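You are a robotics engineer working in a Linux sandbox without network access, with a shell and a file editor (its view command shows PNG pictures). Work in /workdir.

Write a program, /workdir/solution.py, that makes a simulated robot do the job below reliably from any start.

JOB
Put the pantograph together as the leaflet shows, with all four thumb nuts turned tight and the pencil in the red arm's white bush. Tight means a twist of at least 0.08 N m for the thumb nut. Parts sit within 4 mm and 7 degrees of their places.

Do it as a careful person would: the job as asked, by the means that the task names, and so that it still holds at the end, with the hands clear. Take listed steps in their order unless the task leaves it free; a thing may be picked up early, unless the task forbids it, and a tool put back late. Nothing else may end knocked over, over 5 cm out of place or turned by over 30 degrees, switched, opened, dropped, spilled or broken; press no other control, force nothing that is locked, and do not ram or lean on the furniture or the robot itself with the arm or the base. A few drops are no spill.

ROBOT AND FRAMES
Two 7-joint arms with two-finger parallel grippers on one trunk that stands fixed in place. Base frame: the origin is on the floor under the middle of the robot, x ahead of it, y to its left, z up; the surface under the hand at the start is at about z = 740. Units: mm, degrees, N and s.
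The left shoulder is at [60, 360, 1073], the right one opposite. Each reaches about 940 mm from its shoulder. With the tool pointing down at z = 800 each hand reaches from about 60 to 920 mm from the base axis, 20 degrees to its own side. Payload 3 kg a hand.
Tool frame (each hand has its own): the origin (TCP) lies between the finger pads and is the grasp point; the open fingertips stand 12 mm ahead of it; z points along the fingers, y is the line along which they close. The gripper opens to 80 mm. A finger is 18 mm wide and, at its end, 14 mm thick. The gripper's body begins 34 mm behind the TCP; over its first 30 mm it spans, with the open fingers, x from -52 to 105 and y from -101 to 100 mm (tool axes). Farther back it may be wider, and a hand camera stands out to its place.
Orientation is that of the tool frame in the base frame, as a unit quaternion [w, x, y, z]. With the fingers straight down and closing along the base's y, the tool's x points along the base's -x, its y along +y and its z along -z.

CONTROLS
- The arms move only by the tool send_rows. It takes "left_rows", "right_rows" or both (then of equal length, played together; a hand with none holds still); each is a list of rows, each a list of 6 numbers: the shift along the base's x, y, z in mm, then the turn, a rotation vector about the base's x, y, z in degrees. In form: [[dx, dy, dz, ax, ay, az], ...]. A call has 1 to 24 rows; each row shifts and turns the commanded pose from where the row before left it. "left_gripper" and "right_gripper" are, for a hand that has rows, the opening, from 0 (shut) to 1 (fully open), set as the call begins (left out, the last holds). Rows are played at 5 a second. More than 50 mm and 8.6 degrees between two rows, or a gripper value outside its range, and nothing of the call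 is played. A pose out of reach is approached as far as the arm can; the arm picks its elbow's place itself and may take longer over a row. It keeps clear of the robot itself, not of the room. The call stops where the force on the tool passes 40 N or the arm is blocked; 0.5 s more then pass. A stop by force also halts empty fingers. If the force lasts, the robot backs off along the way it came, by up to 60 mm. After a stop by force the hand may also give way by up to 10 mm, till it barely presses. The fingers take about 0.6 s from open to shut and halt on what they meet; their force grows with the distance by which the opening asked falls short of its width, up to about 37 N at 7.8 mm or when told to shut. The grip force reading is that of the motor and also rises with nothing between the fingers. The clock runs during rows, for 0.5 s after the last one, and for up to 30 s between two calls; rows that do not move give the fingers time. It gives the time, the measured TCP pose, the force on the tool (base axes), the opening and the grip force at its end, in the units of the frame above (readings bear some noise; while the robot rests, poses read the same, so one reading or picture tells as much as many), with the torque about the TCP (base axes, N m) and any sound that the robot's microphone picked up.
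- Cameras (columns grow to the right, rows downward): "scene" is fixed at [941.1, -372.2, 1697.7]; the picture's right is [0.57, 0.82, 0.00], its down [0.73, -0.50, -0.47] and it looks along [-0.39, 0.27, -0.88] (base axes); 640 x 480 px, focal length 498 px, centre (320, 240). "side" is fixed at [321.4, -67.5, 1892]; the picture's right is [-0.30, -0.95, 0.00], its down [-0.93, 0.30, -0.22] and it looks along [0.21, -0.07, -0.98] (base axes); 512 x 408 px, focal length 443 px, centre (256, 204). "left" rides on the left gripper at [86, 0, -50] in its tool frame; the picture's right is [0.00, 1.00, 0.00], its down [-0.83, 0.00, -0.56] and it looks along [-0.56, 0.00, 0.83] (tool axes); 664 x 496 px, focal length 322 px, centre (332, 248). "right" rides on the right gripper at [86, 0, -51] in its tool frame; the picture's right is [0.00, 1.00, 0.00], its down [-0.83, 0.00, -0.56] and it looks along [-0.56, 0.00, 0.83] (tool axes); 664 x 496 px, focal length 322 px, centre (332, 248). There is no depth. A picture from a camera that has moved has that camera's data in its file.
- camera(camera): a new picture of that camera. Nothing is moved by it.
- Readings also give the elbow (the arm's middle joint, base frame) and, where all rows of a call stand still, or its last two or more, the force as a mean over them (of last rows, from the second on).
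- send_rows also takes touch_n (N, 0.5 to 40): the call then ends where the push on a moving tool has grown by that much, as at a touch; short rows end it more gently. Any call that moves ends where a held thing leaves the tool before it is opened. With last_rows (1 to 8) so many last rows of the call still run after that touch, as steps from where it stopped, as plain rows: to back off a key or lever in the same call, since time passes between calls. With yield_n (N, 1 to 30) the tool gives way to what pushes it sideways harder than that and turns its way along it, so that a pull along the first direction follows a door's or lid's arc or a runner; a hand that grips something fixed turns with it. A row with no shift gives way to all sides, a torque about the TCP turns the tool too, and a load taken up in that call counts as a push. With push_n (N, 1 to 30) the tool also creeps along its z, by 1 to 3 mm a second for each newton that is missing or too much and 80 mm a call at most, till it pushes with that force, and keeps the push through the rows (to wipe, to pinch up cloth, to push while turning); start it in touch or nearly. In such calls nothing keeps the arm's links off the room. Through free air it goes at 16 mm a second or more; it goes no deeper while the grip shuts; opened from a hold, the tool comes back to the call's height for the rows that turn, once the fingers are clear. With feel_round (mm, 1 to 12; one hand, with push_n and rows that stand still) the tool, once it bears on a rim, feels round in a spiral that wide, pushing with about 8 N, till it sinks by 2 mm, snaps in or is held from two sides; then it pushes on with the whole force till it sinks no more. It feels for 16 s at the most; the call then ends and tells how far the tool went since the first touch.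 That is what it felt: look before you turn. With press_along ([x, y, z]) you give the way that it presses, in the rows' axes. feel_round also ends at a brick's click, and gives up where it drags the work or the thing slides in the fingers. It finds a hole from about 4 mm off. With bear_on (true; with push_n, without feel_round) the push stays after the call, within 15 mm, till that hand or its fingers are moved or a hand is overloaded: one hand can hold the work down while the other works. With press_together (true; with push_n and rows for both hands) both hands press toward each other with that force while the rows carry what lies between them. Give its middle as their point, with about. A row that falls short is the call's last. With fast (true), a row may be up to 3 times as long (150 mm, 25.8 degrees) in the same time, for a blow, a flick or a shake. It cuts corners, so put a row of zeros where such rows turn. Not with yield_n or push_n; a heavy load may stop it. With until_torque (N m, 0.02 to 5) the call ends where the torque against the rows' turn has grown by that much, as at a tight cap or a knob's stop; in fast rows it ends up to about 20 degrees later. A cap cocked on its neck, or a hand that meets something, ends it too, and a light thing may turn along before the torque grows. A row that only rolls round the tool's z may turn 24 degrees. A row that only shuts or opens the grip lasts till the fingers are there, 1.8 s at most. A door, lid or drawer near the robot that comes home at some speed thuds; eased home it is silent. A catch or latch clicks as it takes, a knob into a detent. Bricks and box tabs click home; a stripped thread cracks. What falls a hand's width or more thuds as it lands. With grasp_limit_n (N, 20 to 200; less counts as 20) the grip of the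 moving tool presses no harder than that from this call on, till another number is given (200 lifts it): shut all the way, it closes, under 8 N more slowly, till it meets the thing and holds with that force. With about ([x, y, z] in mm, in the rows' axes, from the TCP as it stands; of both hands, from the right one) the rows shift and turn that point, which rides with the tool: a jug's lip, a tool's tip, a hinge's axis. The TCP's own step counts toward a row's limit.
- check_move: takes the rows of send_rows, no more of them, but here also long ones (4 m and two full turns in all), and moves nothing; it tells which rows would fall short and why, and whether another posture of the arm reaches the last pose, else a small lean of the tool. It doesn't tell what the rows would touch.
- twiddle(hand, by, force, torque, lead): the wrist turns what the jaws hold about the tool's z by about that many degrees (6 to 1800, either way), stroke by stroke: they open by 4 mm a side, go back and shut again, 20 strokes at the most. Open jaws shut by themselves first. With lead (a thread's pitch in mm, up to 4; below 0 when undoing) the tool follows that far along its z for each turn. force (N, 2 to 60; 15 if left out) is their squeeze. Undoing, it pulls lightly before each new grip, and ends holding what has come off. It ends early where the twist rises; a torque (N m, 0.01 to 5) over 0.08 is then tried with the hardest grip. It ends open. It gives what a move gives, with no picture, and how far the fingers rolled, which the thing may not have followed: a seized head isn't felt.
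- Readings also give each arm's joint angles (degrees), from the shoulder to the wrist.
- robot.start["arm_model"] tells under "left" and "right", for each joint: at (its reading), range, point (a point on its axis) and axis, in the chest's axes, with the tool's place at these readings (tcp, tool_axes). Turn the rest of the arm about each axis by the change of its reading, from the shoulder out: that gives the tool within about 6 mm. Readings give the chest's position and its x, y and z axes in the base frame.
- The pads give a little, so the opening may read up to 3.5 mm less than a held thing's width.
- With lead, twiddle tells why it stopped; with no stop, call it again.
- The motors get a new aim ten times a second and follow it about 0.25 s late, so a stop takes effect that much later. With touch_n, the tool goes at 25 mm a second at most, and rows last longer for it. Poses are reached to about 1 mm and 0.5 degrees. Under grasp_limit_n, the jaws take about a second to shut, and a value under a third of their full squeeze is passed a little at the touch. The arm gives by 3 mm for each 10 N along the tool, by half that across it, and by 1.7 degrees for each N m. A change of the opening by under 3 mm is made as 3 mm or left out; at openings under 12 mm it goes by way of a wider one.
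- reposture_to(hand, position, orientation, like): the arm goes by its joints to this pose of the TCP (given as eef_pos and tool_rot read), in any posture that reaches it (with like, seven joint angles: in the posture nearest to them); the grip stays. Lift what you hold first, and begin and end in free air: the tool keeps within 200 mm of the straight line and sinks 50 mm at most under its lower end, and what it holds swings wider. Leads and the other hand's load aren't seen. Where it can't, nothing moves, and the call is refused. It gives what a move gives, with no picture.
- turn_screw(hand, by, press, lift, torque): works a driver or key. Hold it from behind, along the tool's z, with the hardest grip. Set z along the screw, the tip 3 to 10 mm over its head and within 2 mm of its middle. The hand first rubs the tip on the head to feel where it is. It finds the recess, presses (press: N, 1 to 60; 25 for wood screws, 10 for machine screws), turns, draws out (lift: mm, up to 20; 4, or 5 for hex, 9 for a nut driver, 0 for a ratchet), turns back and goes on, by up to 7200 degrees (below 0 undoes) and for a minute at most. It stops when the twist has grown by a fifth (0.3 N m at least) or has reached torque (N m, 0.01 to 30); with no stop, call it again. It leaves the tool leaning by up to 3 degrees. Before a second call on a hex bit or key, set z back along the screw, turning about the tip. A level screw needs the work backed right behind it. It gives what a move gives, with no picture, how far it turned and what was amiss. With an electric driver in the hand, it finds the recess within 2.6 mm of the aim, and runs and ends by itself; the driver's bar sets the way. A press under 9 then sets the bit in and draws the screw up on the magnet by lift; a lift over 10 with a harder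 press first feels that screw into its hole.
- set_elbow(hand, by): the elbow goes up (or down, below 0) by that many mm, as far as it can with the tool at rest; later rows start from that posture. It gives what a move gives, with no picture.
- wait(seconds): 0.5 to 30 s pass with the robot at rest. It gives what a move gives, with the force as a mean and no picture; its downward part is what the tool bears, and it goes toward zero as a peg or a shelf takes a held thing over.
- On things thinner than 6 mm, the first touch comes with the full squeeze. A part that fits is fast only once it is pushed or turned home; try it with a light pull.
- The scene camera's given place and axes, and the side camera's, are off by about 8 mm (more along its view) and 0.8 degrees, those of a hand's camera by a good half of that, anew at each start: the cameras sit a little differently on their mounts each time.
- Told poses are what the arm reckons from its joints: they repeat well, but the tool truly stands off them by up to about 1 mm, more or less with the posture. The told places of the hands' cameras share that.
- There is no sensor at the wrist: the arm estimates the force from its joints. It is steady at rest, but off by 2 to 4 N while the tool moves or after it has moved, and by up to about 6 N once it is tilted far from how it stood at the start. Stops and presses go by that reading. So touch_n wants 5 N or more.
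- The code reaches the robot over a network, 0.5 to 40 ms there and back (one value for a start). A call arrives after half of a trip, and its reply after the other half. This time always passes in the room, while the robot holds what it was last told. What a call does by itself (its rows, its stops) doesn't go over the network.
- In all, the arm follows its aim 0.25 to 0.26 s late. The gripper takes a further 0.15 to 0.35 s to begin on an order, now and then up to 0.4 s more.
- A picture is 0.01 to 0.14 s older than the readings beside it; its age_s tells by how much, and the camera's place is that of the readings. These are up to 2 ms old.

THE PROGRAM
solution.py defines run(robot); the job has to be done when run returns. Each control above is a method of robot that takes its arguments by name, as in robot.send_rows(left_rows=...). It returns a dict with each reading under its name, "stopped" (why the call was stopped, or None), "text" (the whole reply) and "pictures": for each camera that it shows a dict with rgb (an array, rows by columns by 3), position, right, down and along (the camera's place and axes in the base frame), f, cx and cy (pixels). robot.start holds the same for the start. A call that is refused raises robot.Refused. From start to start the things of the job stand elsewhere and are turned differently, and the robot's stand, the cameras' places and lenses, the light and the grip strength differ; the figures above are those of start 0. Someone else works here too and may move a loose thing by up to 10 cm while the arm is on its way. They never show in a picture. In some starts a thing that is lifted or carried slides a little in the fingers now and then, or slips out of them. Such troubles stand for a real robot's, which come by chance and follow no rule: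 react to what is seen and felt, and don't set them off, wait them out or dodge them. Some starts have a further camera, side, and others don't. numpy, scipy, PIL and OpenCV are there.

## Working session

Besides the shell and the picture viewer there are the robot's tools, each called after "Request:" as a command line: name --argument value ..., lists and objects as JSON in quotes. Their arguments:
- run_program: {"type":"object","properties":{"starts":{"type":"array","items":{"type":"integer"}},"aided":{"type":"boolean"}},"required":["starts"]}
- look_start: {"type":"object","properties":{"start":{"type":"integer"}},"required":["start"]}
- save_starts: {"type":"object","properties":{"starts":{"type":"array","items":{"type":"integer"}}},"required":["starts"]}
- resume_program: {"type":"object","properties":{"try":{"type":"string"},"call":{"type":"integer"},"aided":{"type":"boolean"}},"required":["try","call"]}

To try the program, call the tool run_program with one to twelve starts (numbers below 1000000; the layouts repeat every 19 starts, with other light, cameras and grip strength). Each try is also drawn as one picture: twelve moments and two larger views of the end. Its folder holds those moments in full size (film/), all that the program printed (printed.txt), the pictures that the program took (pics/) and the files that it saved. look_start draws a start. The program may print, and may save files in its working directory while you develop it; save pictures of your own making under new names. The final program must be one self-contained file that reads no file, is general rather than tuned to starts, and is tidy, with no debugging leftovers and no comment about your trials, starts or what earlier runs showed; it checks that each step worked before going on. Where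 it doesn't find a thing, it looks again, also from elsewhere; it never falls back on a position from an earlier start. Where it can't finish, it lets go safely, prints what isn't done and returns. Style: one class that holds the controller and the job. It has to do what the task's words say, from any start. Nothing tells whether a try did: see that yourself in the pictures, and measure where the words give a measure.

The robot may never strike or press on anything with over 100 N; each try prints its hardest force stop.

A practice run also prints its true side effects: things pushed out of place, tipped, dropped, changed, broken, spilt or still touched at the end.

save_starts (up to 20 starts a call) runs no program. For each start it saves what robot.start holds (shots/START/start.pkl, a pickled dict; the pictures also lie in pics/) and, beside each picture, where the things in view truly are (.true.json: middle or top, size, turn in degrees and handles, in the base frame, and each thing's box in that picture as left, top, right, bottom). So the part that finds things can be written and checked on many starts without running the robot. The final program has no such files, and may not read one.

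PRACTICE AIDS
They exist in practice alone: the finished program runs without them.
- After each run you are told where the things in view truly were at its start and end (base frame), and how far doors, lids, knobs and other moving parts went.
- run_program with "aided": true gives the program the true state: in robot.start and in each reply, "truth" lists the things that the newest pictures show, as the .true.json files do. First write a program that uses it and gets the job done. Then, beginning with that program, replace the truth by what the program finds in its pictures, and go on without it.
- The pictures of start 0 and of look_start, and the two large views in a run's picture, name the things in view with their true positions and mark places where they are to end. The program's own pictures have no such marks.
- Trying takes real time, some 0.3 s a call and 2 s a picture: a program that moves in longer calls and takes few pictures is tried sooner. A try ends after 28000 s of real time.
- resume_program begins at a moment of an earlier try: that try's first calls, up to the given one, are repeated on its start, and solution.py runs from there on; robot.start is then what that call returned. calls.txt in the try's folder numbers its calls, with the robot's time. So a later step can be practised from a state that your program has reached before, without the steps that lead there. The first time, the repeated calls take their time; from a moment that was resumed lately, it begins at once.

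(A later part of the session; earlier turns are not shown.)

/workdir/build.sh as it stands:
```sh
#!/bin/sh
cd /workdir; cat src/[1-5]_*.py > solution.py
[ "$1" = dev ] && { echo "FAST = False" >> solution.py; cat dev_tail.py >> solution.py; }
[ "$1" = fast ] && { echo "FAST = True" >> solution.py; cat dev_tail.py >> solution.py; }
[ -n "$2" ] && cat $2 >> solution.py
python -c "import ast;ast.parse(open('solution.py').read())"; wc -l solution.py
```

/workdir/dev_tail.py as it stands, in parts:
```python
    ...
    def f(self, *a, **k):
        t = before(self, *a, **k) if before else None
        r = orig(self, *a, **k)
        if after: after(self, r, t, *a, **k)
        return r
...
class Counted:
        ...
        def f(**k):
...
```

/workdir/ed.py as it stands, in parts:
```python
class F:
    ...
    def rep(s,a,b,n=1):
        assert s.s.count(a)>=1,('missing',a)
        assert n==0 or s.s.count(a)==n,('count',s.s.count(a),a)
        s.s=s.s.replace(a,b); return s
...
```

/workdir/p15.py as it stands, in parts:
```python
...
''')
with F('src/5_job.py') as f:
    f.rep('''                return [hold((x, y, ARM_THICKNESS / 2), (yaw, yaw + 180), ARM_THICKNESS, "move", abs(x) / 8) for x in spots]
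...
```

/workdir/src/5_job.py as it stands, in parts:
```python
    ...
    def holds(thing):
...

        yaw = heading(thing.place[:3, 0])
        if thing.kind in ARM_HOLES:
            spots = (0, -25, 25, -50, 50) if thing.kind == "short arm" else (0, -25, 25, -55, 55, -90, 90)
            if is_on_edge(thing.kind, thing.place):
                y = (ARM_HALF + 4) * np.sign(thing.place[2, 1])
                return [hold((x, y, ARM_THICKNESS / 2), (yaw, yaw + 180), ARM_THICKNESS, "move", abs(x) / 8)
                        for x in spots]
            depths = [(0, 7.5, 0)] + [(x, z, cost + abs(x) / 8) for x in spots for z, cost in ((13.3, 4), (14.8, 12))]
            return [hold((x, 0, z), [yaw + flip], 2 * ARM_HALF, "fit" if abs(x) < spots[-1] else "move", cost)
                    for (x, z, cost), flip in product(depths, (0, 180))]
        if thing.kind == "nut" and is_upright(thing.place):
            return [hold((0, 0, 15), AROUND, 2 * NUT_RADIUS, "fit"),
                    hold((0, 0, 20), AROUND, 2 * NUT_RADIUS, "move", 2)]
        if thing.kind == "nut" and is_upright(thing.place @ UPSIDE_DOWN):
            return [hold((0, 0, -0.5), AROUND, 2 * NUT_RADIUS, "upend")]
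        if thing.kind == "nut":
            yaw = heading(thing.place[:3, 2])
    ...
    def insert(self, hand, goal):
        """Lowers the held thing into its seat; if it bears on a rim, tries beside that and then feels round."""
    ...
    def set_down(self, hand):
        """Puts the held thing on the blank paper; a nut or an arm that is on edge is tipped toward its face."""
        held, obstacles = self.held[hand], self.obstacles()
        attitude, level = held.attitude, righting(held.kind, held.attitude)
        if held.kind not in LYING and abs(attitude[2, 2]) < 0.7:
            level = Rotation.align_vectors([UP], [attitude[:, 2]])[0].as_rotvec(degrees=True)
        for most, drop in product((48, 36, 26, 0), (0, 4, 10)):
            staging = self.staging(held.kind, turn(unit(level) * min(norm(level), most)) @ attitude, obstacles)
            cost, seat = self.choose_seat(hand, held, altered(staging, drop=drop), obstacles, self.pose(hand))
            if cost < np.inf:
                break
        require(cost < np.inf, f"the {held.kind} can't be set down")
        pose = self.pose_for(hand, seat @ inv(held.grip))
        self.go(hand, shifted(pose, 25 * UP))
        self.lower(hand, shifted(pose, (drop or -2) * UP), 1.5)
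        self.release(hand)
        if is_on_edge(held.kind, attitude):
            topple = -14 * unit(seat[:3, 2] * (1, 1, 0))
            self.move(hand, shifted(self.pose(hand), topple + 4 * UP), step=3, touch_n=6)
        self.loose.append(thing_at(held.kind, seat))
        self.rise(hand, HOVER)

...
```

```bash
cd /workdir; python - <<'E'
from ed import F
with F('src/5_job.py') as f:
    f.rep('''            depths = [(0, 7.5, 0)] + [(x, z, cost + abs(x) / 8) for x in spots for z, cost in ((13.3, 4), (14.8, 12))]
''','''            depths = [(x, z, cost + abs(x) / 8) for x in spots for z, cost in ((13.3, 4), (14.8, 12))]
            if not thing.in_depth:  # the fingers may reach under an arm only where it lies on its rest
                depths.insert(0, (0, 7.5, 0))
''')
    f.rep('product((48, 36, 26, 0), (0, 4, 10))','product((48, 36, 26, 0), (0, 4, 10, 16))')
E
cat mkres.py; grep -n "" runs/025_start147/calls.txt | sed -n 108,118p
```

```text
# usage: mkres.py run:call:ngoals ...  -> res.py ; resume at that call (must be a camera call)
from dev import *
import base64,zlib
S={}
for a in sys.argv[1:]:
    run,call,n=a.split(':'); l=min(log_of(run),key=lambda l:abs(l['call']-int(call))); print(run,l['call'],l['read']['time_s'],l['why'][-4:])
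    S[l['read']['time_s']]=(l['state'],l['read'],int(n),l['call'])
st={k:v for k,v in ST.items() if k!='pictures'}
open('res.py','w').write('''
import base64, zlib
STATES, ST0 = pickle.loads(zlib.decompress(base64.b64decode(%r)))
def run(robot):
    global TIME_LIMIT
    key = min(STATES, key=lambda k: abs(k - robot.start.get('time_s', 0))) if len(STATES) > 1 else list(STATES)[0]
    state, read, n, CALLS[0] = STATES[key]
    job = PantographJob(SimpleNamespace(Refused=robot.Refused, start=ST0)); vars(job).update(pickle.loads(state)); job.reading = read
    job.robot = Counted(robot); job.robot.start = read; t = time.time(); TIME_LIMIT = 900
    for h in job.held.values():
        if h: vars(h).setdefault('attitude', np.eye(3))
    try:
        for t_, g_ in zip(job.fitted, job.steps()): vars(t_).setdefault('goal', g_)
        for _ in range(abs(n)):
            if job.goals and job.complete(job.goals[0]):
                g = job.goals.pop(0); print("Done:", g.name)
                if (job.took_fallen or n < 0) and g.kind in ARM_HOLES: job.review()
            else: break
        job.finish()
    except Exception: print(traceback.format_exc()[-900:])
    pickle.dump(LOG, open('log.pkl', 'wb')); print('pictures', len(LOG), 'calls', CALLS[0], 'real %%.0f' %% (time.time() - t))
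'''%base64.b64encode(zlib.compress(pickle.dumps((S,st)))))
108:108 193.9 s send_rows
109:109 195.0 s send_rows
110:110 196.1 s send_rows
111:111 197.2 s send_rows
112:112 201.8 s send_rows
113:113 201.8 s camera
114:114 204.6 s send_rows
115:115 204.6 s camera
116:116 208.6 s send_rows
117:117 208.6 s camera
118:118 211.4 s send_rows
```

```bash
cd /workdir; python mkres.py 025_start147:115:1 025_start154:155:2 025_start149:169:3 && ./build.sh fast res.py
```

```text
025_start147 115 204.6 ['look_for', 'look_for', 'photograph', 'keep']
025_start154 155 319.6 ['approach', 'inspect', 'photograph', 'keep']
025_start149 169 327.8 ['approach', 'inspect', 'photograph', 'keep']
1866 solution.py
```

Request:
resume_program --try "025_start147" --call 115

```text
start 147: the program ran to its end; ended at 318 s after 67 calls; force stops 0; side effects: none; picture: runs/026_start147/film.png
truly, at the start (base frame, mm): joint stud middle [498.0, -335.0, 763.0], turned -54.0 degrees; joint stud middle [797.0, -284.0, 763.0], turned 14.0 degrees; joint stud middle [604.0, -403.0, 763.0], turned -26.0 degrees; joint stud middle [687.0, -412.0, 763.0], turned -138.0 degrees; long plain arm middle [532.0, 449.0, 758.0], turned -22.0 degrees; short arm middle [515.0, 409.0, 758.0], turned -22.0 degrees; short arm middle [482.0, 327.0, 758.0], turned -22.0 degrees; long red arm middle [499.0, 368.0, 758.0], turned -22.0 degrees; weighted pencil middle [642.0, -140.0, 748.0], turned -83.0 degrees; thumb nut middle [755.0, -192.0, 747.0], turned 174.0 degrees; thumb nut middle [562.0, -305.0, 747.0], turned 90.0 degrees; thumb nut middle [726.0, -133.0, 747.0], turned 157.0 degrees; thumb nut middle [523.0, -186.0, 747.0], turned -116.0 degrees; stud holder middle [663.0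, -245.0, 756.0], turned -90.0 degrees; arm rest middle [507.0, 388.0, 747.0], turned -112.0 degrees; leaflet middle [915.0, 138.0, 873.0], turned -99.0 degrees
truly, at the end (base frame, mm): joint stud middle [637.0, 155.0, 768.0], turned -90.0 degrees; joint stud middle [637.0, 6.0, 768.0], turned 0.0 degrees; joint stud middle [710.0, 80.0, 768.0], turned 0.0 degrees; joint stud middle [563.0, 80.0, 768.0], turned 180.0 degrees; long plain arm middle [532.0, 449.0, 758.0], turned -22.0 degrees; short arm middle [515.0, 409.0, 758.0], turned -22.0 degrees; short arm middle [482.0, 327.0, 758.0], turned -22.0 degrees; long red arm middle [499.0, 368.0, 758.0], turned -22.0 degrees; weighted pencil middle [642.0, -140.0, 748.0], turned -83.0 degrees; thumb nut middle [755.0, -192.0, 747.0], turned 174.0 degrees; thumb nut middle [562.0, -305.0, 747.0], turned 90.0 degrees; thumb nut middle [726.0, -133.0, 747.0], turned 157.0 degrees; thumb nut middle [523.0, -186.0, 747.0], turned -116.0 degrees; arm rest middle [507.0, 388.0, 747.0], turned -112.0 degrees; stud holder middle [663.0, -244.0, 756.0], turned -90.0 degrees
[182] pictures 8 calls 182 real 98
```

Request:
resume_program --try "025_start154" --call 155

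```text
start 154: the program ran to its end; ended at 379 s after 41 calls; force stops 0; side effects: none; picture: runs/027_start154/film.png
truly, at the start (base frame, mm): joint stud middle [464.0, -41.0, 763.0], turned 106.0 degrees; joint stud middle [757.0, -95.0, 763.0], turned 32.0 degrees; joint stud middle [868.0, -244.0, 763.0], turned 122.0 degrees; joint stud middle [656.0, -295.0, 763.0], turned -100.0 degrees; long plain arm middle [720.0, 516.0, 758.0], turned -22.0 degrees; short arm middle [704.0, 475.0, 758.0], turned -22.0 degrees; short arm middle [671.0, 393.0, 758.0], turned -22.0 degrees; long red arm middle [687.0, 434.0, 758.0], turned -22.0 degrees; weighted pencil middle [657.0, -103.0, 748.0], turned -66.0 degrees; thumb nut middle [577.0, -314.0, 747.0], turned -155.0 degrees; thumb nut middle [482.0, -213.0, 747.0], turned 48.0 degrees; thumb nut middle [528.0, -111.0, 747.0], turned 174.0 degrees; thumb nut middle [604.0, -168.0, 747.0], turned 180.0 degrees; stud holder middle [713.0, -195.0, 756.0], turned -90.0 degrees; leaflet middle [926.0, 61.0, 873.0], turned -92.0 degrees; arm rest middle [696.0, 454.0, 747.0], turned -112.0 degrees
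truly, at the end (base frame, mm): joint stud middle [760.0, 130.0, 768.0], turned 90.0 degrees; joint stud middle [686.0, 55.0, 768.0], turned 0.0 degrees; joint stud middle [613.0, 130.0, 768.0], turned 90.0 degrees; joint stud middle [686.0, 205.0, 768.0], turned -90.0 degrees; long plain arm middle [686.0, 205.0, 770.0], turned -46.0 degrees; short arm middle [649.0, 92.0, 769.0], turned -45.0 degrees; long red arm middle [687.0, 434.0, 758.0], turned -22.0 degrees; weighted pencil middle [657.0, -103.0, 748.0], turned -66.0 degrees; thumb nut middle [577.0, -314.0, 747.0], turned -155.0 degrees; thumb nut middle [482.0, -213.0, 747.0], turned 48.0 degrees; thumb nut middle [528.0, -111.0, 747.0], turned 174.0 degrees; thumb nut middle [604.0, -168.0, 747.0], turned 180.0 degrees; arm rest middle [696.0, 454.0, 747.0], turned -112.0 degrees; stud holder middle [713.0, -195.0, 756.0], turned -90.0 degrees
[196] pictures 6 calls 196 real 54
```

Request:
resume_program --try "025_start149" --call 169

```text
start 149: the program ran to its end; ended at 460 s after 69 calls; force stops 0; side effects: none; picture: runs/028_start149/film.png
truly, at the start (base frame, mm): joint stud middle [763.0, -50.0, 763.0], turned 47.0 degrees; joint stud middle [784.0, -131.0, 763.0], turned -77.0 degrees; joint stud middle [490.0, -113.0, 763.0], turned 44.0 degrees; joint stud middle [709.0, -54.0, 763.0], turned 140.0 degrees; long plain arm middle [435.0, 522.0, 758.0], turned -2.0 degrees; short arm middle [433.0, 478.0, 758.0], turned -2.0 degrees; short arm middle [430.0, 390.0, 758.0], turned -2.0 degrees; long red arm middle [431.0, 434.0, 758.0], turned -2.0 degrees; weighted pencil middle [355.0, -229.0, 748.0], turned 34.0 degrees; thumb nut middle [420.0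, -219.0, 747.0], turned -36.0 degrees; thumb nut middle [525.0, -364.0, 747.0], turned -38.0 degrees; thumb nut middle [419.0, -162.0, 747.0], turned -44.0 degrees; thumb nut middle [522.0, -237.0, 747.0], turned 106.0 degrees; stud holder middle [613.0, -195.0, 756.0], turned -90.0 degrees; leaflet middle [853.0, 212.0, 873.0], turned -95.0 degrees; arm rest middle [432.0, 456.0, 747.0], turned -92.0 degrees
truly, at the end (base frame, mm): joint stud middle [513.0, 130.0, 768.0], turned 90.0 degrees; joint stud middle [587.0, 205.0, 768.0], turned -90.0 degrees; joint stud middle [660.0, 130.0, 768.0], turned 0.0 degrees; joint stud middle [586.0, 55.0, 768.0], turned -180.0 degrees; long plain arm middle [587.0, 205.0, 770.0], turned -45.0 degrees; short arm middle [433.0, 478.0, 758.0], turned -2.0 degrees; short arm middle [551.0, 93.0, 769.0], turned -46.0 degrees; long red arm middle [587.0, 55.0, 777.0], turned -134.0 degrees; weighted pencil middle [355.0, -229.0, 748.0], turned 34.0 degrees; thumb nut middle [420.0, -219.0, 747.0], turned -36.0 degrees; thumb nut middle [525.0, -364.0, 747.0], turned -38.0 degrees; thumb nut middle [419.0, -162.0, 747.0], turned -44.0 degrees; thumb nut middle [522.0, -237.0, 747.0], turned 106.0 degrees; arm rest middle [432.0, 456.0, 747.0], turned -92.0 degrees; stud holder middle [613.0, -195.0, 756.0], turned -90.0 degrees
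[176] the long plain arm: the plain arm slipped out of the fingers
[238] pictures 12 calls 238 real 153
```

```bash
cd /workdir; rm -rf src_v6; cp -r src src_v6; ./build.sh; tail -5 solution.py; grep -n "print(\|open(\|pickle\|truth" solution.py; awk 'length>120' solution.py | wc -l; python -m pyflakes solution.py 2>&1 | head; md5sum solution.py
```

```text
1769 solution.py
            print("Not done:", goal.name)


def run(robot):
    PantographJob(robot).run()
1706:                print(f"{arm.goal.name}: it has come off its studs")
1733:                print(f"{goal.name}: {trouble}")
1757:            print("Nothing is done:", trouble)
1760:            print("Done:", goal.name)
1765:            print("Not done:", goal.name)
0
python3.13: No module named pyflakes
d0ca60f526baa8da4ea08134f809a336  solution.py
```

Request:
run_program --starts '[200,201,202,203,204,205,206,207,208,209,210,211]'

```text
start 200: the program ran to its end; ended at 1750 s after 565 calls; force stops 0; side effects: none; picture: runs/029_start200/film.png
truly, at the start (base frame, mm): joint stud middle [578.0, -112.0, 763.0], turned 152.0 degrees; joint stud middle [822.0, -178.0, 763.0], turned 28.0 degrees; joint stud middle [467.0, -140.0, 763.0], turned 107.0 degrees; joint stud middle [715.0, -91.0, 763.0], turned -156.0 degrees; long plain arm middle [486.0, 479.0, 758.0], turned -9.0 degrees; short arm middle [479.0, 436.0, 758.0], turned -9.0 degrees; short arm middle [465.0, 349.0, 758.0], turned -9.0 degrees; long red arm middle [472.0, 392.0, 758.0], turned -9.0 degrees; weighted pencil middle [525.0, -147.0, 748.0], turned 140.0 degrees; thumb nut middle [422.0, 123.0, 747.0], turned 155.0 degrees; thumb nut middle [528.0, -92.0, 747.0], turned 32.0 degrees;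 thumb nut middle [729.0, -298.0, 747.0], turned -77.0 degrees; thumb nut middle [514.0, -260.0, 747.0], turned -92.0 degrees; arm rest middle [475.0, 414.0, 747.0], turned -99.0 degrees; stud holder middle [663.0, -195.0, 756.0], turned -90.0 degrees; leaflet middle [847.0, 88.0, 873.0], turned -92.0 degrees
truly, at the end (base frame, mm): joint stud middle [636.0, 205.0, 768.0], turned 179.0 degrees; joint stud middle [563.0, 130.0, 768.0], turned -2.0 degrees; joint stud middle [710.0, 130.0, 768.0], turned 179.0 degrees; joint stud middle [637.0, 55.0, 768.0], turned 179.0 degrees; long plain arm middle [636.0, 205.0, 770.0], turned -46.0 degrees; short arm middle [600.0, 92.0, 769.0], turned -45.0 degrees; short arm middle [600.0, 168.0, 777.0], turned 46.0 degrees; long red arm middle [636.0, 55.0, 777.0], turned -134.0 degrees; weighted pencil middle [564.0, -20.0, 784.0], turned 169.0 degrees; thumb nut middle [710.0, 130.0, 787.0], turned -177.0 degrees; thumb nut middle [636.0, 205.0, 787.0], turned 30.0 degrees; thumb nut middle [563.0, 130.0, 787.0], turned -1.0 degrees; thumb nut middle [637.0, 55.0, 787.0], turned -19.0 degrees; arm rest middle [475.0, 414.0, 747.0], turned -99.0 degrees; stud holder middle [663.0, -195.0, 756.0], turned -90.0 degrees
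Done: the stud in the far pocket
Done: the stud in the left pocket
Done: the stud in the right pocket
Done: the stud in the near pocket
Done: the long plain arm
Done: the lower short arm
Done: the red arm
Done: the upper short arm
Done: the thumb nut on the far stud
Done: the thumb nut on the left stud
Done: the thumb nut on the right stud
Done: the thumb nut on the near stud
Done: the pencil in the bush

start 201: the program ran to its end; ended at 1803 s after 567 calls; force stops 0; side effects: none; picture: runs/029_start201/film.png
truly, at the start (base frame, mm): joint stud middle [450.0, -126.0, 763.0], turned 61.0 degrees; joint stud middle [396.0, -177.0, 763.0], turned -115.0 degrees; joint stud middle [323.0, 11.0, 763.0], turned 52.0 degrees; joint stud middle [447.0, -362.0, 763.0], turned -81.0 degrees; long plain arm middle [455.0, 512.0, 758.0], turned -34.0 degrees; short arm middle [431.0, 475.0, 758.0], turned -34.0 degrees; short arm middle [381.0, 402.0, 758.0], turned -34.0 degrees; long red arm middle [406.0, 439.0, 758.0], turned -34.0 degrees; weighted pencil middle [491.0, -94.0, 748.0], turned -87.0 degrees; thumb nut middle [460.0, -263.0, 747.0], turned -83.0 degrees; thumb nut middle [568.0, -90.0, 747.0], turned -121.0 degrees; thumb nut middle [311.0, 52.0, 747.0], turned 96.0 degrees; thumb nut middle [675.0, -34.0, 747.0], turned -37.0 degrees; leaflet middle [808.0, 234.0, 873.0], turned -99.0 degrees; stud holder middle [563.0, -195.0, 756.0], turned -90.0 degrees; arm rest middle [418.0, 457.0, 747.0], turned -124.0 degrees
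truly, at the end (base frame, mm): joint stud middle [537.0, 205.0, 768.0], turned 89.0 degrees; joint stud middle [610.0, 130.0, 768.0], turned -92.0 degrees; joint stud middle [463.0, 130.0, 768.0], turned 90.0 degrees; joint stud middle [537.0, 55.0, 768.0], turned -90.0 degrees; long plain arm middle [536.0, 205.0, 770.0], turned -46.0 degrees; short arm middle [499.0, 93.0, 769.0], turned -46.0 degrees; short arm middle [500.0, 167.0, 777.0], turned -134.0 degrees; long red arm middle [536.0, 55.0, 777.0], turned -134.0 degrees; weighted pencil middle [463.0, -20.0, 784.0], turned 49.0 degrees; thumb nut middle [537.0, 55.0, 787.0], turned -9.0 degrees; thumb nut middle [537.0, 205.0, 787.0], turned -124.0 degrees; thumb nut middle [610.0, 130.0, 787.0], turned 93.0 degrees; thumb nut middle [463.0, 130.0, 787.0], turned 37.0 degrees; arm rest middle [418.0, 457.0, 747.0], turned -124.0 degrees; stud holder middle [563.0, -195.0, 756.0], turned -90.0 degrees; leaflet middle [808.0, 234.0, 873.0], turned -99.0 degrees
Done: the stud in the far pocket
Done: the stud in the left pocket
the stud in the right pocket: the fingers met something beside the stud
Done: the stud in the right pocket
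Done: the stud in the near pocket
Done: the long plain arm
Done: the lower short arm
Done: the red arm
Done: the upper short arm
Done: the thumb nut on the far stud
Done: the thumb nut on the left stud
Done: the thumb nut on the right stud
Done: the thumb nut on the near stud
Done: the pencil in the bush

start 202: the program ran to its end; ended at 1746 s after 545 calls; force stops 0; side effects: none; picture: runs/029_start202/film.png
truly, at the start (base frame, mm): joint stud middle [392.0, -106.0, 763.0], turned -23.0 degrees; joint stud middle [699.0, -117.0, 763.0], turned 96.0 degrees; joint stud middle [413.0, -152.0, 763.0], turned 167.0 degrees; joint stud middle [367.0, -180.0, 763.0], turned 167.0 degrees; long plain arm middle [668.0, 498.0, 758.0], turned -32.0 degrees; short arm middle [645.0, 461.0, 758.0], turned -32.0 degrees; short arm middle [598.0, 386.0, 758.0], turned -32.0 degrees; long red arm middle [621.0, 423.0, 758.0], turned -32.0 degrees; weighted pencil middle [511.0, -269.0, 748.0], turned -123.0 degrees; thumb nut middle [512.0, -121.0, 747.0], turned -132.0 degrees; thumb nut middle [500.0, -328.0, 747.0], turned -87.0 degrees; thumb nut middle [804.0, -158.0, 747.0], turned 73.0 degrees; thumb nut middle [457.0, -235.0, 747.0], turned 9.0 degrees; stud holder middle [613.0, -195.0, 756.0], turned -90.0 degrees; arm rest middle [633.0, 442.0, 747.0], turned -122.0 degrees; leaflet middle [862.0, 105.0, 873.0], turned -81.0 degrees
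truly, at the end (base frame, mm): joint stud middle [513.0, 130.0, 768.0], turned -1.0 degrees; joint stud middle [587.0, 55.0, 768.0], turned 89.0 degrees; joint stud middle [660.0, 130.0, 768.0], turned 179.0 degrees; joint stud middle [587.0, 205.0, 768.0], turned 180.0 degrees; long plain arm middle [587.0, 206.0, 770.0], turned -46.0 degrees; short arm middle [549.0, 93.0, 769.0], turned -46.0 degrees; short arm middle [550.0, 168.0, 777.0], turned -135.0 degrees; long red arm middle [586.0, 55.0, 777.0], turned -135.0 degrees; weighted pencil middle [512.0, -21.0, 784.0], turned 13.0 degrees; thumb nut middle [660.0, 130.0, 787.0], turned -133.0 degrees; thumb nut middle [587.0, 55.0, 787.0], turned -14.0 degrees; thumb nut middle [513.0, 130.0, 787.0], turned 131.0 degrees; thumb nut middle [587.0, 205.0, 787.0], turned 8.0 degrees; arm rest middle [633.0, 442.0, 747.0], turned -122.0 degrees; stud holder middle [613.0, -195.0, 756.0], turned -90.0 degrees
Done: the stud in the far pocket
Done: the stud in the left pocket
Done: the stud in the right pocket
Done: the stud in the near pocket
Done: the long plain arm
Done: the lower short arm
Done: the red arm
Done: the upper short arm
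Done: the thumb nut on the far stud
Done: the thumb nut on the left stud
Done: the thumb nut on the right stud
Done: the thumb nut on the near stud
the pencil in the bush: the pencil slipped out of the fingers
Done: the pencil in the bush

start 203: the program ran to its end; ended at 1827 s after 616 calls; force stops 0; side effects: none; picture: runs/029_start203/film.png
truly, at the start (base frame, mm): joint stud middle [709.0, -38.0, 763.0], turned -21.0 degrees; joint stud middle [771.0, -379.0, 763.0], turned -55.0 degrees; joint stud middle [666.0, -237.0, 763.0], turned -84.0 degrees; joint stud middle [605.0, -236.0, 763.0], turned -119.0 degrees; long plain arm middle [606.0, 349.0, 758.0], turned 15.0 degrees; short arm middle [617.0, 306.0, 758.0], turned 15.0 degrees; short arm middle [640.0, 221.0, 758.0], turned 15.0 degrees; long red arm middle [629.0, 264.0, 758.0], turned 15.0 degrees; weighted pencil middle [504.0, -268.0, 748.0], turned -121.0 degrees; thumb nut middle [513.0, -369.0, 747.0], turned 18.0 degrees; thumb nut middle [518.0, -420.0, 747.0], turned -45.0 degrees; thumb nut middle [443.0, -317.0, 747.0], turned 106.0 degrees; thumb nut middle [559.0, -476.0, 747.0], turned -104.0 degrees; stud holder middle [613.0, -345.0, 756.0], turned -90.0 degrees; arm rest middle [623.0, 285.0, 747.0], turned -75.0 degrees; leaflet middle [865.0, -104.0, 873.0], turned -93.0 degrees
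truly, at the end (base frame, mm): joint stud middle [587.0, -95.0, 768.0], turned -90.0 degrees; joint stud middle [513.0, -20.0, 768.0], turned 178.0 degrees; joint stud middle [587.0, 55.0, 768.0], turned -92.0 degrees; joint stud middle [660.0, -20.0, 768.0], turned -91.0 degrees; long plain arm middle [586.0, 55.0, 770.0], turned -46.0 degrees; short arm middle [550.0, -57.0, 769.0], turned -45.0 degrees; short arm middle [550.0, 18.0, 777.0], turned 46.0 degrees; long red arm middle [586.0, -95.0, 777.0], turned -134.0 degrees; weighted pencil middle [514.0, -170.0, 784.0], turned -115.0 degrees; thumb nut middle [587.0, -95.0, 787.0], turned 78.0 degrees; thumb nut middle [513.0, -20.0, 787.0], turned 28.0 degrees; thumb nut middle [660.0, -20.0, 787.0], turned 165.0 degrees; thumb nut middle [587.0, 55.0, 787.0], turned -32.0 degrees; stud holder middle [613.0, -345.0, 756.0], turned -90.0 degrees; arm rest middle [623.0, 285.0, 747.0], turned -75.0 degrees
the stud in the far pocket: the stud slipped out of the fingers
Done: the stud in the far pocket
Done: the stud in the left pocket
Done: the stud in the right pocket
Done: the stud in the near pocket
Done: the long plain arm
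Done: the lower short arm
Done: the red arm
Done: the upper short arm
Done: the thumb nut on the far stud
Done: the thumb nut on the left stud
Done: the thumb nut on the right stud
Done: the thumb nut on the near stud
Done: the pencil in the bush

start 204: the program ran to its end; ended at 1730 s after 539 calls; force stops 0; side effects: none; picture: runs/029_start204/film.png
truly, at the start (base frame, mm): joint stud middle [498.0, -335.0, 763.0], turned -54.0 degrees; joint stud middle [797.0, -284.0, 763.0], turned 14.0 degrees; joint stud middle [604.0, -403.0, 763.0], turned -26.0 degrees; joint stud middle [687.0, -412.0, 763.0], turned -138.0 degrees; long plain arm middle [532.0, 449.0, 758.0], turned -22.0 degrees; short arm middle [515.0, 409.0, 758.0], turned -22.0 degrees; short arm middle [482.0, 327.0, 758.0], turned -22.0 degrees; long red arm middle [499.0, 368.0, 758.0], turned -22.0 degrees; weighted pencil middle [642.0, -140.0, 748.0], turned -83.0 degrees; thumb nut middle [755.0, -192.0, 747.0], turned 174.0 degrees; thumb nut middle [562.0, -305.0, 747.0], turned 90.0 degrees; thumb nut middle [726.0, -133.0, 747.0], turned 157.0 degrees; thumb nut middle [523.0, -186.0, 747.0], turned -116.0 degrees; stud holder middle [663.0, -245.0, 756.0], turned -90.0 degrees; arm rest middle [507.0, 388.0, 747.0], turned -112.0 degrees; leaflet middle [915.0, 138.0, 873.0], turned -99.0 degrees
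truly, at the end (base frame, mm): joint stud middle [637.0, 155.0, 768.0], turned -91.0 degrees; joint stud middle [563.0, 80.0, 768.0], turned 0.0 degrees; joint stud middle [710.0, 81.0, 768.0], turned 0.0 degrees; joint stud middle [637.0, 5.0, 768.0], turned -180.0 degrees; long plain arm middle [637.0, 155.0, 770.0], turned -46.0 degrees; short arm middle [600.0, 118.0, 777.0], turned 45.0 degrees; short arm middle [599.0, 43.0, 769.0], turned -45.0 degrees; long red arm middle [637.0, 6.0, 777.0], turned -134.0 degrees; weighted pencil middle [563.0, -69.0, 784.0], turned 169.0 degrees; thumb nut middle [637.0, 5.0, 787.0], turned -112.0 degrees; thumb nut middle [637.0, 155.0, 787.0], turned 134.0 degrees; thumb nut middle [563.0, 80.0, 787.0], turned 177.0 degrees; thumb nut middle [710.0, 81.0, 787.0], turned -116.0 degrees; arm rest middle [507.0, 388.0, 747.0], turned -112.0 degrees; stud holder middle [663.0, -245.0, 756.0], turned -90.0 degrees
Done: the stud in the far pocket
Done: the stud in the left pocket
Done: the stud in the right pocket
Done: the stud in the near pocket
Done: the long plain arm
Done: the lower short arm
Done: the red arm
Done: the upper short arm
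Done: the thumb nut on the far stud
Done: the thumb nut on the left stud
Done: the thumb nut on the right stud
Done: the thumb nut on the near stud
Done: the pencil in the bush

start 205: the program ran to its end; ended at 1800 s after 588 calls; force stops 0; side effects: none; picture: runs/029_start205/film.png
truly, at the start (base frame, mm): joint stud middle [403.0, -239.0, 763.0], turned 85.0 degrees; joint stud middle [463.0, -261.0, 763.0], turned -161.0 degrees; joint stud middle [482.0, -494.0, 763.0], turned -21.0 degrees; joint stud middle [530.0, -242.0, 763.0], turned -107.0 degrees; long plain arm middle [631.0, 331.0, 758.0], turned -24.0 degrees; short arm middle [613.0, 290.0, 758.0], turned -24.0 degrees; short arm middle [578.0, 210.0, 758.0], turned -24.0 degrees; long red arm middle [595.0, 250.0, 758.0], turned -24.0 degrees; weighted pencil middle [330.0, -283.0, 748.0], turned 0.0 degrees; thumb nut middle [324.0, -413.0, 747.0], turned 108.0 degrees; thumb nut middle [353.0, -353.0, 747.0], turned 135.0 degrees; thumb nut middle [735.0, -376.0, 747.0], turned -95.0 degrees; thumb nut middle [445.0, -389.0, 747.0], turned -171.0 degrees; leaflet middle [755.0, -100.0, 873.0], turned -99.0 degrees; arm rest middle [604.0, 270.0, 747.0], turned -114.0 degrees; stud holder middle [563.0, -345.0, 756.0], turned -90.0 degrees
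truly, at the end (base frame, mm): joint stud middle [537.0, -95.0, 768.0], turned 89.0 degrees; joint stud middle [537.0, 55.0, 768.0], turned 180.0 degrees; joint stud middle [610.0, -20.0, 768.0], turned 0.0 degrees; joint stud middle [463.0, -20.0, 768.0], turned -92.0 degrees; long plain arm middle [535.0, 55.0, 770.0], turned -46.0 degrees; short arm middle [500.0, 18.0, 777.0], turned -134.0 degrees; short arm middle [500.0, -57.0, 769.0], turned -45.0 degrees; long red arm middle [536.0, -94.0, 777.0], turned -134.0 degrees; weighted pencil middle [463.0, -170.0, 784.0], turned 12.0 degrees; thumb nut middle [463.0, -20.0, 787.0], turned 165.0 degrees; thumb nut middle [537.0, 55.0, 787.0], turned 134.0 degrees; thumb nut middle [537.0, -95.0, 787.0], turned -95.0 degrees; thumb nut middle [610.0, -20.0, 787.0], turned -127.0 degrees; stud holder middle [563.0, -345.0, 756.0], turned -90.0 degrees; arm rest middle [604.0, 270.0, 747.0], turned -114.0 degrees
the stud in the far pocket: the stud slipped out of the fingers
Done: the stud in the far pocket
Done: the stud in the left pocket
Done: the stud in the right pocket
Done: the stud in the near pocket
Done: the long plain arm
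Done: the lower short arm
Done: the red arm
Done: the upper short arm
Done: the thumb nut on the far stud
Done: the thumb nut on the left stud
Done: the thumb nut on the right stud
the thumb nut on the near stud: the nut slipped out of the fingers
Done: the thumb nut on the near stud
Done: the pencil in the bush

start 206: the program ran to its end; ended at 1769 s after 561 calls; force stops 0; side effects: none; picture: runs/029_start206/film.png
truly, at the start (base frame, mm): joint stud middle [763.0, -51.0, 763.0], turned 47.0 degrees; joint stud middle [784.0, -131.0, 763.0], turned -77.0 degrees; joint stud middle [490.0, -113.0, 763.0], turned 44.0 degrees; joint stud middle [709.0, -55.0, 763.0], turned 140.0 degrees; long plain arm middle [435.0, 522.0, 758.0], turned -2.0 degrees; short arm middle [433.0, 478.0, 758.0], turned -2.0 degrees; short arm middle [430.0, 390.0, 758.0], turned -2.0 degrees; long red arm middle [432.0, 434.0, 758.0], turned -2.0 degrees; weighted pencil middle [355.0, -229.0, 748.0], turned 34.0 degrees; thumb nut middle [420.0, -219.0, 747.0], turned -36.0 degrees; thumb nut middle [525.0, -364.0, 747.0], turned -38.0 degrees; thumb nut middle [419.0, -163.0, 747.0], turned -44.0 degrees; thumb nut middle [522.0, -237.0, 747.0], turned 106.0 degrees; leaflet middle [854.0, 211.0, 873.0], turned -95.0 degrees; arm rest middle [432.0, 456.0, 747.0], turned -92.0 degrees; stud holder middle [613.0, -195.0, 756.0], turned -90.0 degrees
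truly, at the end (base frame, mm): joint stud middle [513.0, 130.0, 768.0], turned 88.0 degrees; joint stud middle [587.0, 205.0, 768.0], turned -90.0 degrees; joint stud middle [660.0, 130.0, 768.0], turned -1.0 degrees; joint stud middle [587.0, 55.0, 768.0], turned 178.0 degrees; long plain arm middle [586.0, 205.0, 770.0], turned -46.0 degrees; short arm middle [549.0, 167.0, 777.0], turned 45.0 degrees; short arm middle [549.0, 93.0, 769.0], turned -45.0 degrees; long red arm middle [586.0, 55.0, 777.0], turned -134.0 degrees; weighted pencil middle [512.0, -19.0, 784.0], turned 8.0 degrees; thumb nut middle [587.0, 205.0, 787.0], turned -36.0 degrees; thumb nut middle [513.0, 130.0, 787.0], turned 35.0 degrees; thumb nut middle [660.0, 130.0, 787.0], turned -45.0 degrees; thumb nut middle [587.0, 55.0, 787.0], turned 179.0 degrees; arm rest middle [432.0, 456.0, 747.0], turned -92.0 degrees; stud holder middle [613.0, -195.0, 756.0], turned -90.0 degrees
Done: the stud in the far pocket
Done: the stud in the left pocket
Done: the stud in the right pocket
Done: the stud in the near pocket
Done: the long plain arm
Done: the lower short arm
Done: the red arm
Done: the upper short arm
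Done: the thumb nut on the far stud
Done: the thumb nut on the left stud
Done: the thumb nut on the right stud
Done: the thumb nut on the near stud
Done: the pencil in the bush

start 207: the program ran to its end; ended at 1735 s after 549 calls; force stops 0; side effects: none; picture: runs/029_start207/film.png
truly, at the start (base frame, mm): joint stud middle [450.0, -298.0, 763.0], turned 42.0 degrees; joint stud middle [376.0, -161.0, 763.0], turned 20.0 degrees; joint stud middle [512.0, -28.0, 763.0], turned -120.0 degrees; joint stud middle [593.0, 178.0, 763.0], turned -86.0 degrees; long plain arm middle [424.0, 545.0, 758.0], turned 32.0 degrees; short arm middle [448.0, 508.0, 758.0], turned 32.0 degrees; short arm middle [495.0, 433.0, 758.0], turned 32.0 degrees; long red arm middle [471.0, 471.0, 758.0], turned 32.0 degrees; weighted pencil middle [421.0, -99.0, 748.0], turned 55.0 degrees; thumb nut middle [593.0, -41.0, 747.0], turned 30.0 degrees; thumb nut middle [273.0, -172.0, 747.0], turned -138.0 degrees; thumb nut middle [317.0, -113.0, 747.0], turned -88.0 degrees; thumb nut middle [354.0, -64.0, 747.0], turned -150.0 degrees; arm rest middle [460.0, 489.0, 747.0], turned -58.0 degrees; stud holder middle [513.0, -145.0, 756.0], turned -90.0 degrees; leaflet middle [761.0, 178.0, 873.0], turned -82.0 degrees
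truly, at the end (base frame, mm): joint stud middle [486.0, 255.0, 768.0], turned -2.0 degrees; joint stud middle [560.0, 180.0, 768.0], turned 90.0 degrees; joint stud middle [486.0, 105.0, 768.0], turned -90.0 degrees; joint stud middle [413.0, 180.0, 768.0], turned -90.0 degrees; long plain arm middle [487.0, 255.0, 770.0], turned -46.0 degrees; short arm middle [450.0, 217.0, 777.0], turned 45.0 degrees; short arm middle [450.0, 143.0, 769.0], turned -45.0 degrees; long red arm middle [486.0, 104.0, 777.0], turned -134.0 degrees; weighted pencil middle [414.0, 27.0, 784.0], turned 10.0 degrees; thumb nut middle [560.0, 180.0, 787.0], turned 30.0 degrees; thumb nut middle [413.0, 180.0, 787.0], turned -142.0 degrees; thumb nut middle [486.0, 105.0, 787.0], turned -88.0 degrees; thumb nut middle [486.0, 255.0, 787.0], turned -151.0 degrees; arm rest middle [460.0, 489.0, 747.0], turned -58.0 degrees; stud holder middle [513.0, -145.0, 756.0], turned -90.0 degrees
Done: the stud in the far pocket
Done: the stud in the left pocket
Done: the stud in the right pocket
Done: the stud in the near pocket
Done: the long plain arm
Done: the lower short arm
Done: the red arm
Done: the upper short arm
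Done: the thumb nut on the far stud
Done: the thumb nut on the left stud
Done: the thumb nut on the right stud
Done: the thumb nut on the near stud
Done: the pencil in the bush

start 208: the program ran to its end; ended at 1721 s after 553 calls; force stops 0; side effects: none; picture: runs/029_start208/film.png
truly, at the start (base frame, mm): joint stud middle [374.0, -201.0, 763.0], turned -157.0 degrees; joint stud middle [449.0, -269.0, 763.0], turned -29.0 degrees; joint stud middle [664.0, -66.0, 763.0], turned 91.0 degrees; joint stud middle [336.0, -308.0, 763.0], turned 30.0 degrees; long plain arm middle [436.0, 542.0, 758.0], turned 16.0 degrees; short arm middle [449.0, 500.0, 758.0], turned 16.0 degrees; short arm middle [473.0, 415.0, 758.0], turned 16.0 degrees; long red arm middle [461.0, 457.0, 758.0], turned 16.0 degrees; weighted pencil middle [332.0, -117.0, 748.0], turned 157.0 degrees; thumb nut middle [577.0, -347.0, 747.0], turned 99.0 degrees; thumb nut middle [707.0, -153.0, 747.0], turned 18.0 degrees; thumb nut middle [460.0, -134.0, 747.0], turned 153.0 degrees; thumb nut middle [317.0, 102.0, 747.0], turned -132.0 degrees; leaflet middle [820.0, 201.0, 873.0], turned -79.0 degrees; stud holder middle [563.0, -195.0, 756.0], turned -90.0 degrees; arm rest middle [455.0, 478.0, 747.0], turned -74.0 degrees
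truly, at the end (base frame, mm): joint stud middle [610.0, 130.0, 768.0], turned 179.0 degrees; joint stud middle [463.0, 130.0, 768.0], turned -2.0 degrees; joint stud middle [537.0, 55.0, 768.0], turned 90.0 degrees; joint stud middle [537.0, 205.0, 768.0], turned 0.0 degrees; long plain arm middle [537.0, 205.0, 770.0], turned -46.0 degrees; short arm middle [499.0, 168.0, 777.0], turned 46.0 degrees; short arm middle [500.0, 93.0, 769.0], turned -45.0 degrees; long red arm middle [536.0, 54.0, 777.0], turned -134.0 degrees; weighted pencil middle [464.0, -21.0, 784.0], turned 173.0 degrees; thumb nut middle [463.0, 130.0, 787.0], turned -173.0 degrees; thumb nut middle [537.0, 55.0, 787.0], turned 92.0 degrees; thumb nut middle [610.0, 130.0, 787.0], turned 150.0 degrees; thumb nut middle [537.0, 205.0, 787.0], turned -133.0 degrees; arm rest middle [455.0, 478.0, 747.0], turned -74.0 degrees; stud holder middle [563.0, -195.0, 756.0], turned -90.0 degrees
Done: the stud in the far pocket
Done: the stud in the left pocket
Done: the stud in the right pocket
Done: the stud in the near pocket
Done: the long plain arm
Done: the lower short arm
Done: the red arm
Done: the upper short arm
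Done: the thumb nut on the far stud
Done: the thumb nut on the left stud
Done: the thumb nut on the right stud
Done: the thumb nut on the near stud
Done: the pencil in the bush

start 209: the program ran to its end; ended at 1772 s after 557 calls; force stops 0; side effects: none; picture: runs/029_start209/film.png
truly, at the start (base frame, mm): joint stud middle [747.0, -437.0, 763.0], turned -176.0 degrees; joint stud middle [628.0, -220.0, 763.0], turned -92.0 degrees; joint stud middle [475.0, -250.0, 763.0], turned -24.0 degrees; joint stud middle [383.0, -255.0, 763.0], turned -25.0 degrees; long plain arm middle [531.0, 375.0, 758.0], turned -1.0 degrees; short arm middle [531.0, 331.0, 758.0], turned -1.0 degrees; short arm middle [530.0, 243.0, 758.0], turned -1.0 degrees; long red arm middle [530.0, 287.0, 758.0], turned -1.0 degrees; weighted pencil middle [698.0, -79.0, 748.0], turned -153.0 degrees; thumb nut middle [417.0, -407.0, 747.0], turned 141.0 degrees; thumb nut middle [480.0, -430.0, 747.0], turned 163.0 degrees; thumb nut middle [524.0, -328.0, 747.0], turned -147.0 degrees; thumb nut middle [695.0, -278.0, 747.0], turned -57.0 degrees; stud holder middle [613.0, -345.0, 756.0], turned -90.0 degrees; arm rest middle [530.0, 309.0, 747.0], turned -91.0 degrees
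truly, at the end (base frame, mm): joint stud middle [660.0, -20.0, 768.0], turned 180.0 degrees; joint stud middle [513.0, -20.0, 768.0], turned -90.0 degrees; joint stud middle [587.0, -95.0, 768.0], turned -1.0 degrees; joint stud middle [587.0, 55.0, 768.0], turned 0.0 degrees; long plain arm middle [587.0, 56.0, 770.0], turned -46.0 degrees; short arm middle [550.0, 18.0, 777.0], turned -135.0 degrees; short arm middle [550.0, -56.0, 769.0], turned -45.0 degrees; long red arm middle [587.0, -94.0, 777.0], turned -134.0 degrees; weighted pencil middle [513.0, -170.0, 784.0], turned -171.0 degrees; thumb nut middle [513.0, -20.0, 787.0], turned -142.0 degrees; thumb nut middle [587.0, 55.0, 787.0], turned -122.0 degrees; thumb nut middle [587.0, -95.0, 787.0], turned -88.0 degrees; thumb nut middle [660.0, -20.0, 787.0], turned 2.0 degrees; arm rest middle [530.0, 309.0, 747.0], turned -91.0 degrees; stud holder middle [613.0, -345.0, 756.0], turned -90.0 degrees
Done: the stud in the far pocket
Done: the stud in the left pocket
Done: the stud in the right pocket
Done: the stud in the near pocket
Done: the long plain arm
Done: the lower short arm
Done: the red arm
Done: the upper short arm
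Done: the thumb nut on the far stud
Done: the thumb nut on the left stud
Done: the thumb nut on the right stud
Done: the thumb nut on the near stud
Done: the pencil in the bush

start 210: the program ran to its end; ended at 741 s after 428 calls; force stops 9, the hardest at 40 N; side effects: none; picture: runs/029_start210/film.png
truly, at the start (base frame, mm): joint stud middle [260.0, 31.0, 763.0], turned 29.0 degrees; joint stud middle [282.0, -138.0, 763.0], turned 12.0 degrees; joint stud middle [431.0, -75.0, 763.0], turned -19.0 degrees; joint stud middle [555.0, -253.0, 763.0], turned -133.0 degrees; long plain arm middle [531.0, 534.0, 758.0], turned 17.0 degrees; short arm middle [544.0, 492.0, 758.0], turned 17.0 degrees; short arm middle [569.0, 408.0, 758.0], turned 17.0 degrees; long red arm middle [557.0, 450.0, 758.0], turned 17.0 degrees; weighted pencil middle [387.0, -282.0, 748.0], turned 102.0 degrees; thumb nut middle [370.0, -69.0, 747.0], turned 9.0 degrees; thumb nut middle [546.0, -22.0, 747.0], turned 110.0 degrees; thumb nut middle [338.0, -187.0, 747.0], turned -176.0 degrees; thumb nut middle [366.0, -130.0, 747.0], turned 57.0 degrees; stud holder middle [513.0, -145.0, 756.0], turned -90.0 degrees; leaflet middle [757.0, 95.0, 873.0], turned -78.0 degrees; arm rest middle [550.0, 471.0, 747.0], turned -73.0 degrees
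truly, at the end (base frame, mm): joint stud middle [487.0, 105.0, 768.0], turned 0.0 degrees; joint stud middle [411.0, 178.0, 769.0], turned 0.0 degrees; joint stud middle [348.0, 91.0, 778.0], turned -107.0 degrees; joint stud middle [486.0, 255.0, 768.0], turned -90.0 degrees; long plain arm middle [278.0, 166.0, 759.0], turned -47.0 degrees; short arm middle [449.0, 141.0, 771.0], turned -44.0 degrees; short arm middle [376.0, 216.0, 770.0], turned 130.0 degrees; long red arm middle [282.0, 11.0, 764.0], turned -129.0 degrees; weighted pencil middle [387.0, -282.0, 748.0], turned 102.0 degrees; thumb nut middle [345.0, 90.0, 803.0], turned -105.0 degrees; thumb nut middle [546.0, -22.0, 747.0], turned 110.0 degrees; thumb nut middle [338.0, -187.0, 747.0], turned -176.0 degrees; thumb nut middle [366.0, -130.0, 747.0], turned 57.0 degrees; arm rest middle [550.0, 471.0, 747.0], turned -73.0 degrees; stud holder middle [513.0, -145.0, 756.0], turned -90.0 degrees
Done: the stud in the far pocket
Done: the stud in the left pocket
Done: the stud in the right pocket
Done: the stud in the near pocket
Done: the long plain arm
Done: the lower short arm
Done: the red arm
Done: the upper short arm
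the thumb nut on the far stud: the nut did not go into its place
the thumb nut on the far stud: the left hand was stopped on its way
the thumb nut on the far stud: the left hand was stopped on its way
the thumb nut on the far stud: the left hand was stopped on its way
the thumb nut on the far stud: the left hand was stopped on its way
the thumb nut on the far stud: the left hand was stopped on its way
the thumb nut on the far stud: the left hand was stopped on its way
the thumb nut on the far stud: the left hand was stopped on its way
Not done: the thumb nut on the far stud
Not done: the thumb nut on the left stud
Not done: the thumb nut on the right stud
Not done: the thumb nut on the near stud
Not done: the pencil in the bush

start 211: the program ran to its end; ended at 1878 s after 606 calls; force stops 0; side effects: none; picture: runs/029_start211/film.png
truly, at the start (base frame, mm): joint stud middle [464.0, -41.0, 763.0], turned 106.0 degrees; joint stud middle [757.0, -95.0, 763.0], turned 32.0 degrees; joint stud middle [869.0, -243.0, 763.0], turned 122.0 degrees; joint stud middle [656.0, -295.0, 763.0], turned -99.0 degrees; long plain arm middle [720.0, 516.0, 758.0], turned -22.0 degrees; short arm middle [704.0, 475.0, 758.0], turned -22.0 degrees; short arm middle [671.0, 393.0, 758.0], turned -22.0 degrees; long red arm middle [687.0, 434.0, 758.0], turned -22.0 degrees; weighted pencil middle [657.0, -103.0, 748.0], turned -66.0 degrees; thumb nut middle [577.0, -313.0, 747.0], turned -155.0 degrees; thumb nut middle [482.0, -213.0, 747.0], turned 48.0 degrees; thumb nut middle [528.0, -111.0, 747.0], turned 174.0 degrees; thumb nut middle [604.0, -168.0, 747.0], turned 180.0 degrees; arm rest middle [695.0, 455.0, 747.0], turned -112.0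 degrees; stud holder middle [713.0, -195.0, 756.0], turned -90.0 degrees
truly, at the end (base frame, mm): joint stud middle [760.0, 130.0, 768.0], turned 90.0 degrees; joint stud middle [687.0, 55.0, 768.0], turned -1.0 degrees; joint stud middle [613.0, 130.0, 768.0], turned 89.0 degrees; joint stud middle [686.0, 205.0, 768.0], turned -92.0 degrees; long plain arm middle [687.0, 206.0, 770.0], turned -46.0 degrees; short arm middle [649.0, 93.0, 769.0], turned -45.0 degrees; short arm middle [649.0, 167.0, 777.0], turned 46.0 degrees; long red arm middle [686.0, 56.0, 777.0], turned -134.0 degrees; weighted pencil middle [613.0, -19.0, 784.0], turned 65.0 degrees; thumb nut middle [613.0, 130.0, 787.0], turned -93.0 degrees; thumb nut middle [686.0, 205.0, 787.0], turned 41.0 degrees; thumb nut middle [760.0, 130.0, 787.0], turned 174.0 degrees; thumb nut middle [687.0, 55.0, 787.0], turned 167.0 degrees; arm rest middle [695.0, 455.0, 747.0], turned -112.0 degrees; stud holder middle [713.0, -195.0, 756.0], turned -90.0 degrees
Done: the stud in the far pocket
Done: the stud in the left pocket
Done: the stud in the right pocket
Done: the stud in the near pocket
Done: the long plain arm
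Done: the lower short arm
Done: the red arm
Done: the upper short arm
Done: the thumb nut on the far stud
Done: the thumb nut on the left stud
the thumb nut on the right stud: the fingers did not close on the nut
Done: the thumb nut on the right stud
Done: the thumb nut on the near stud
Done: the pencil in the bush
```

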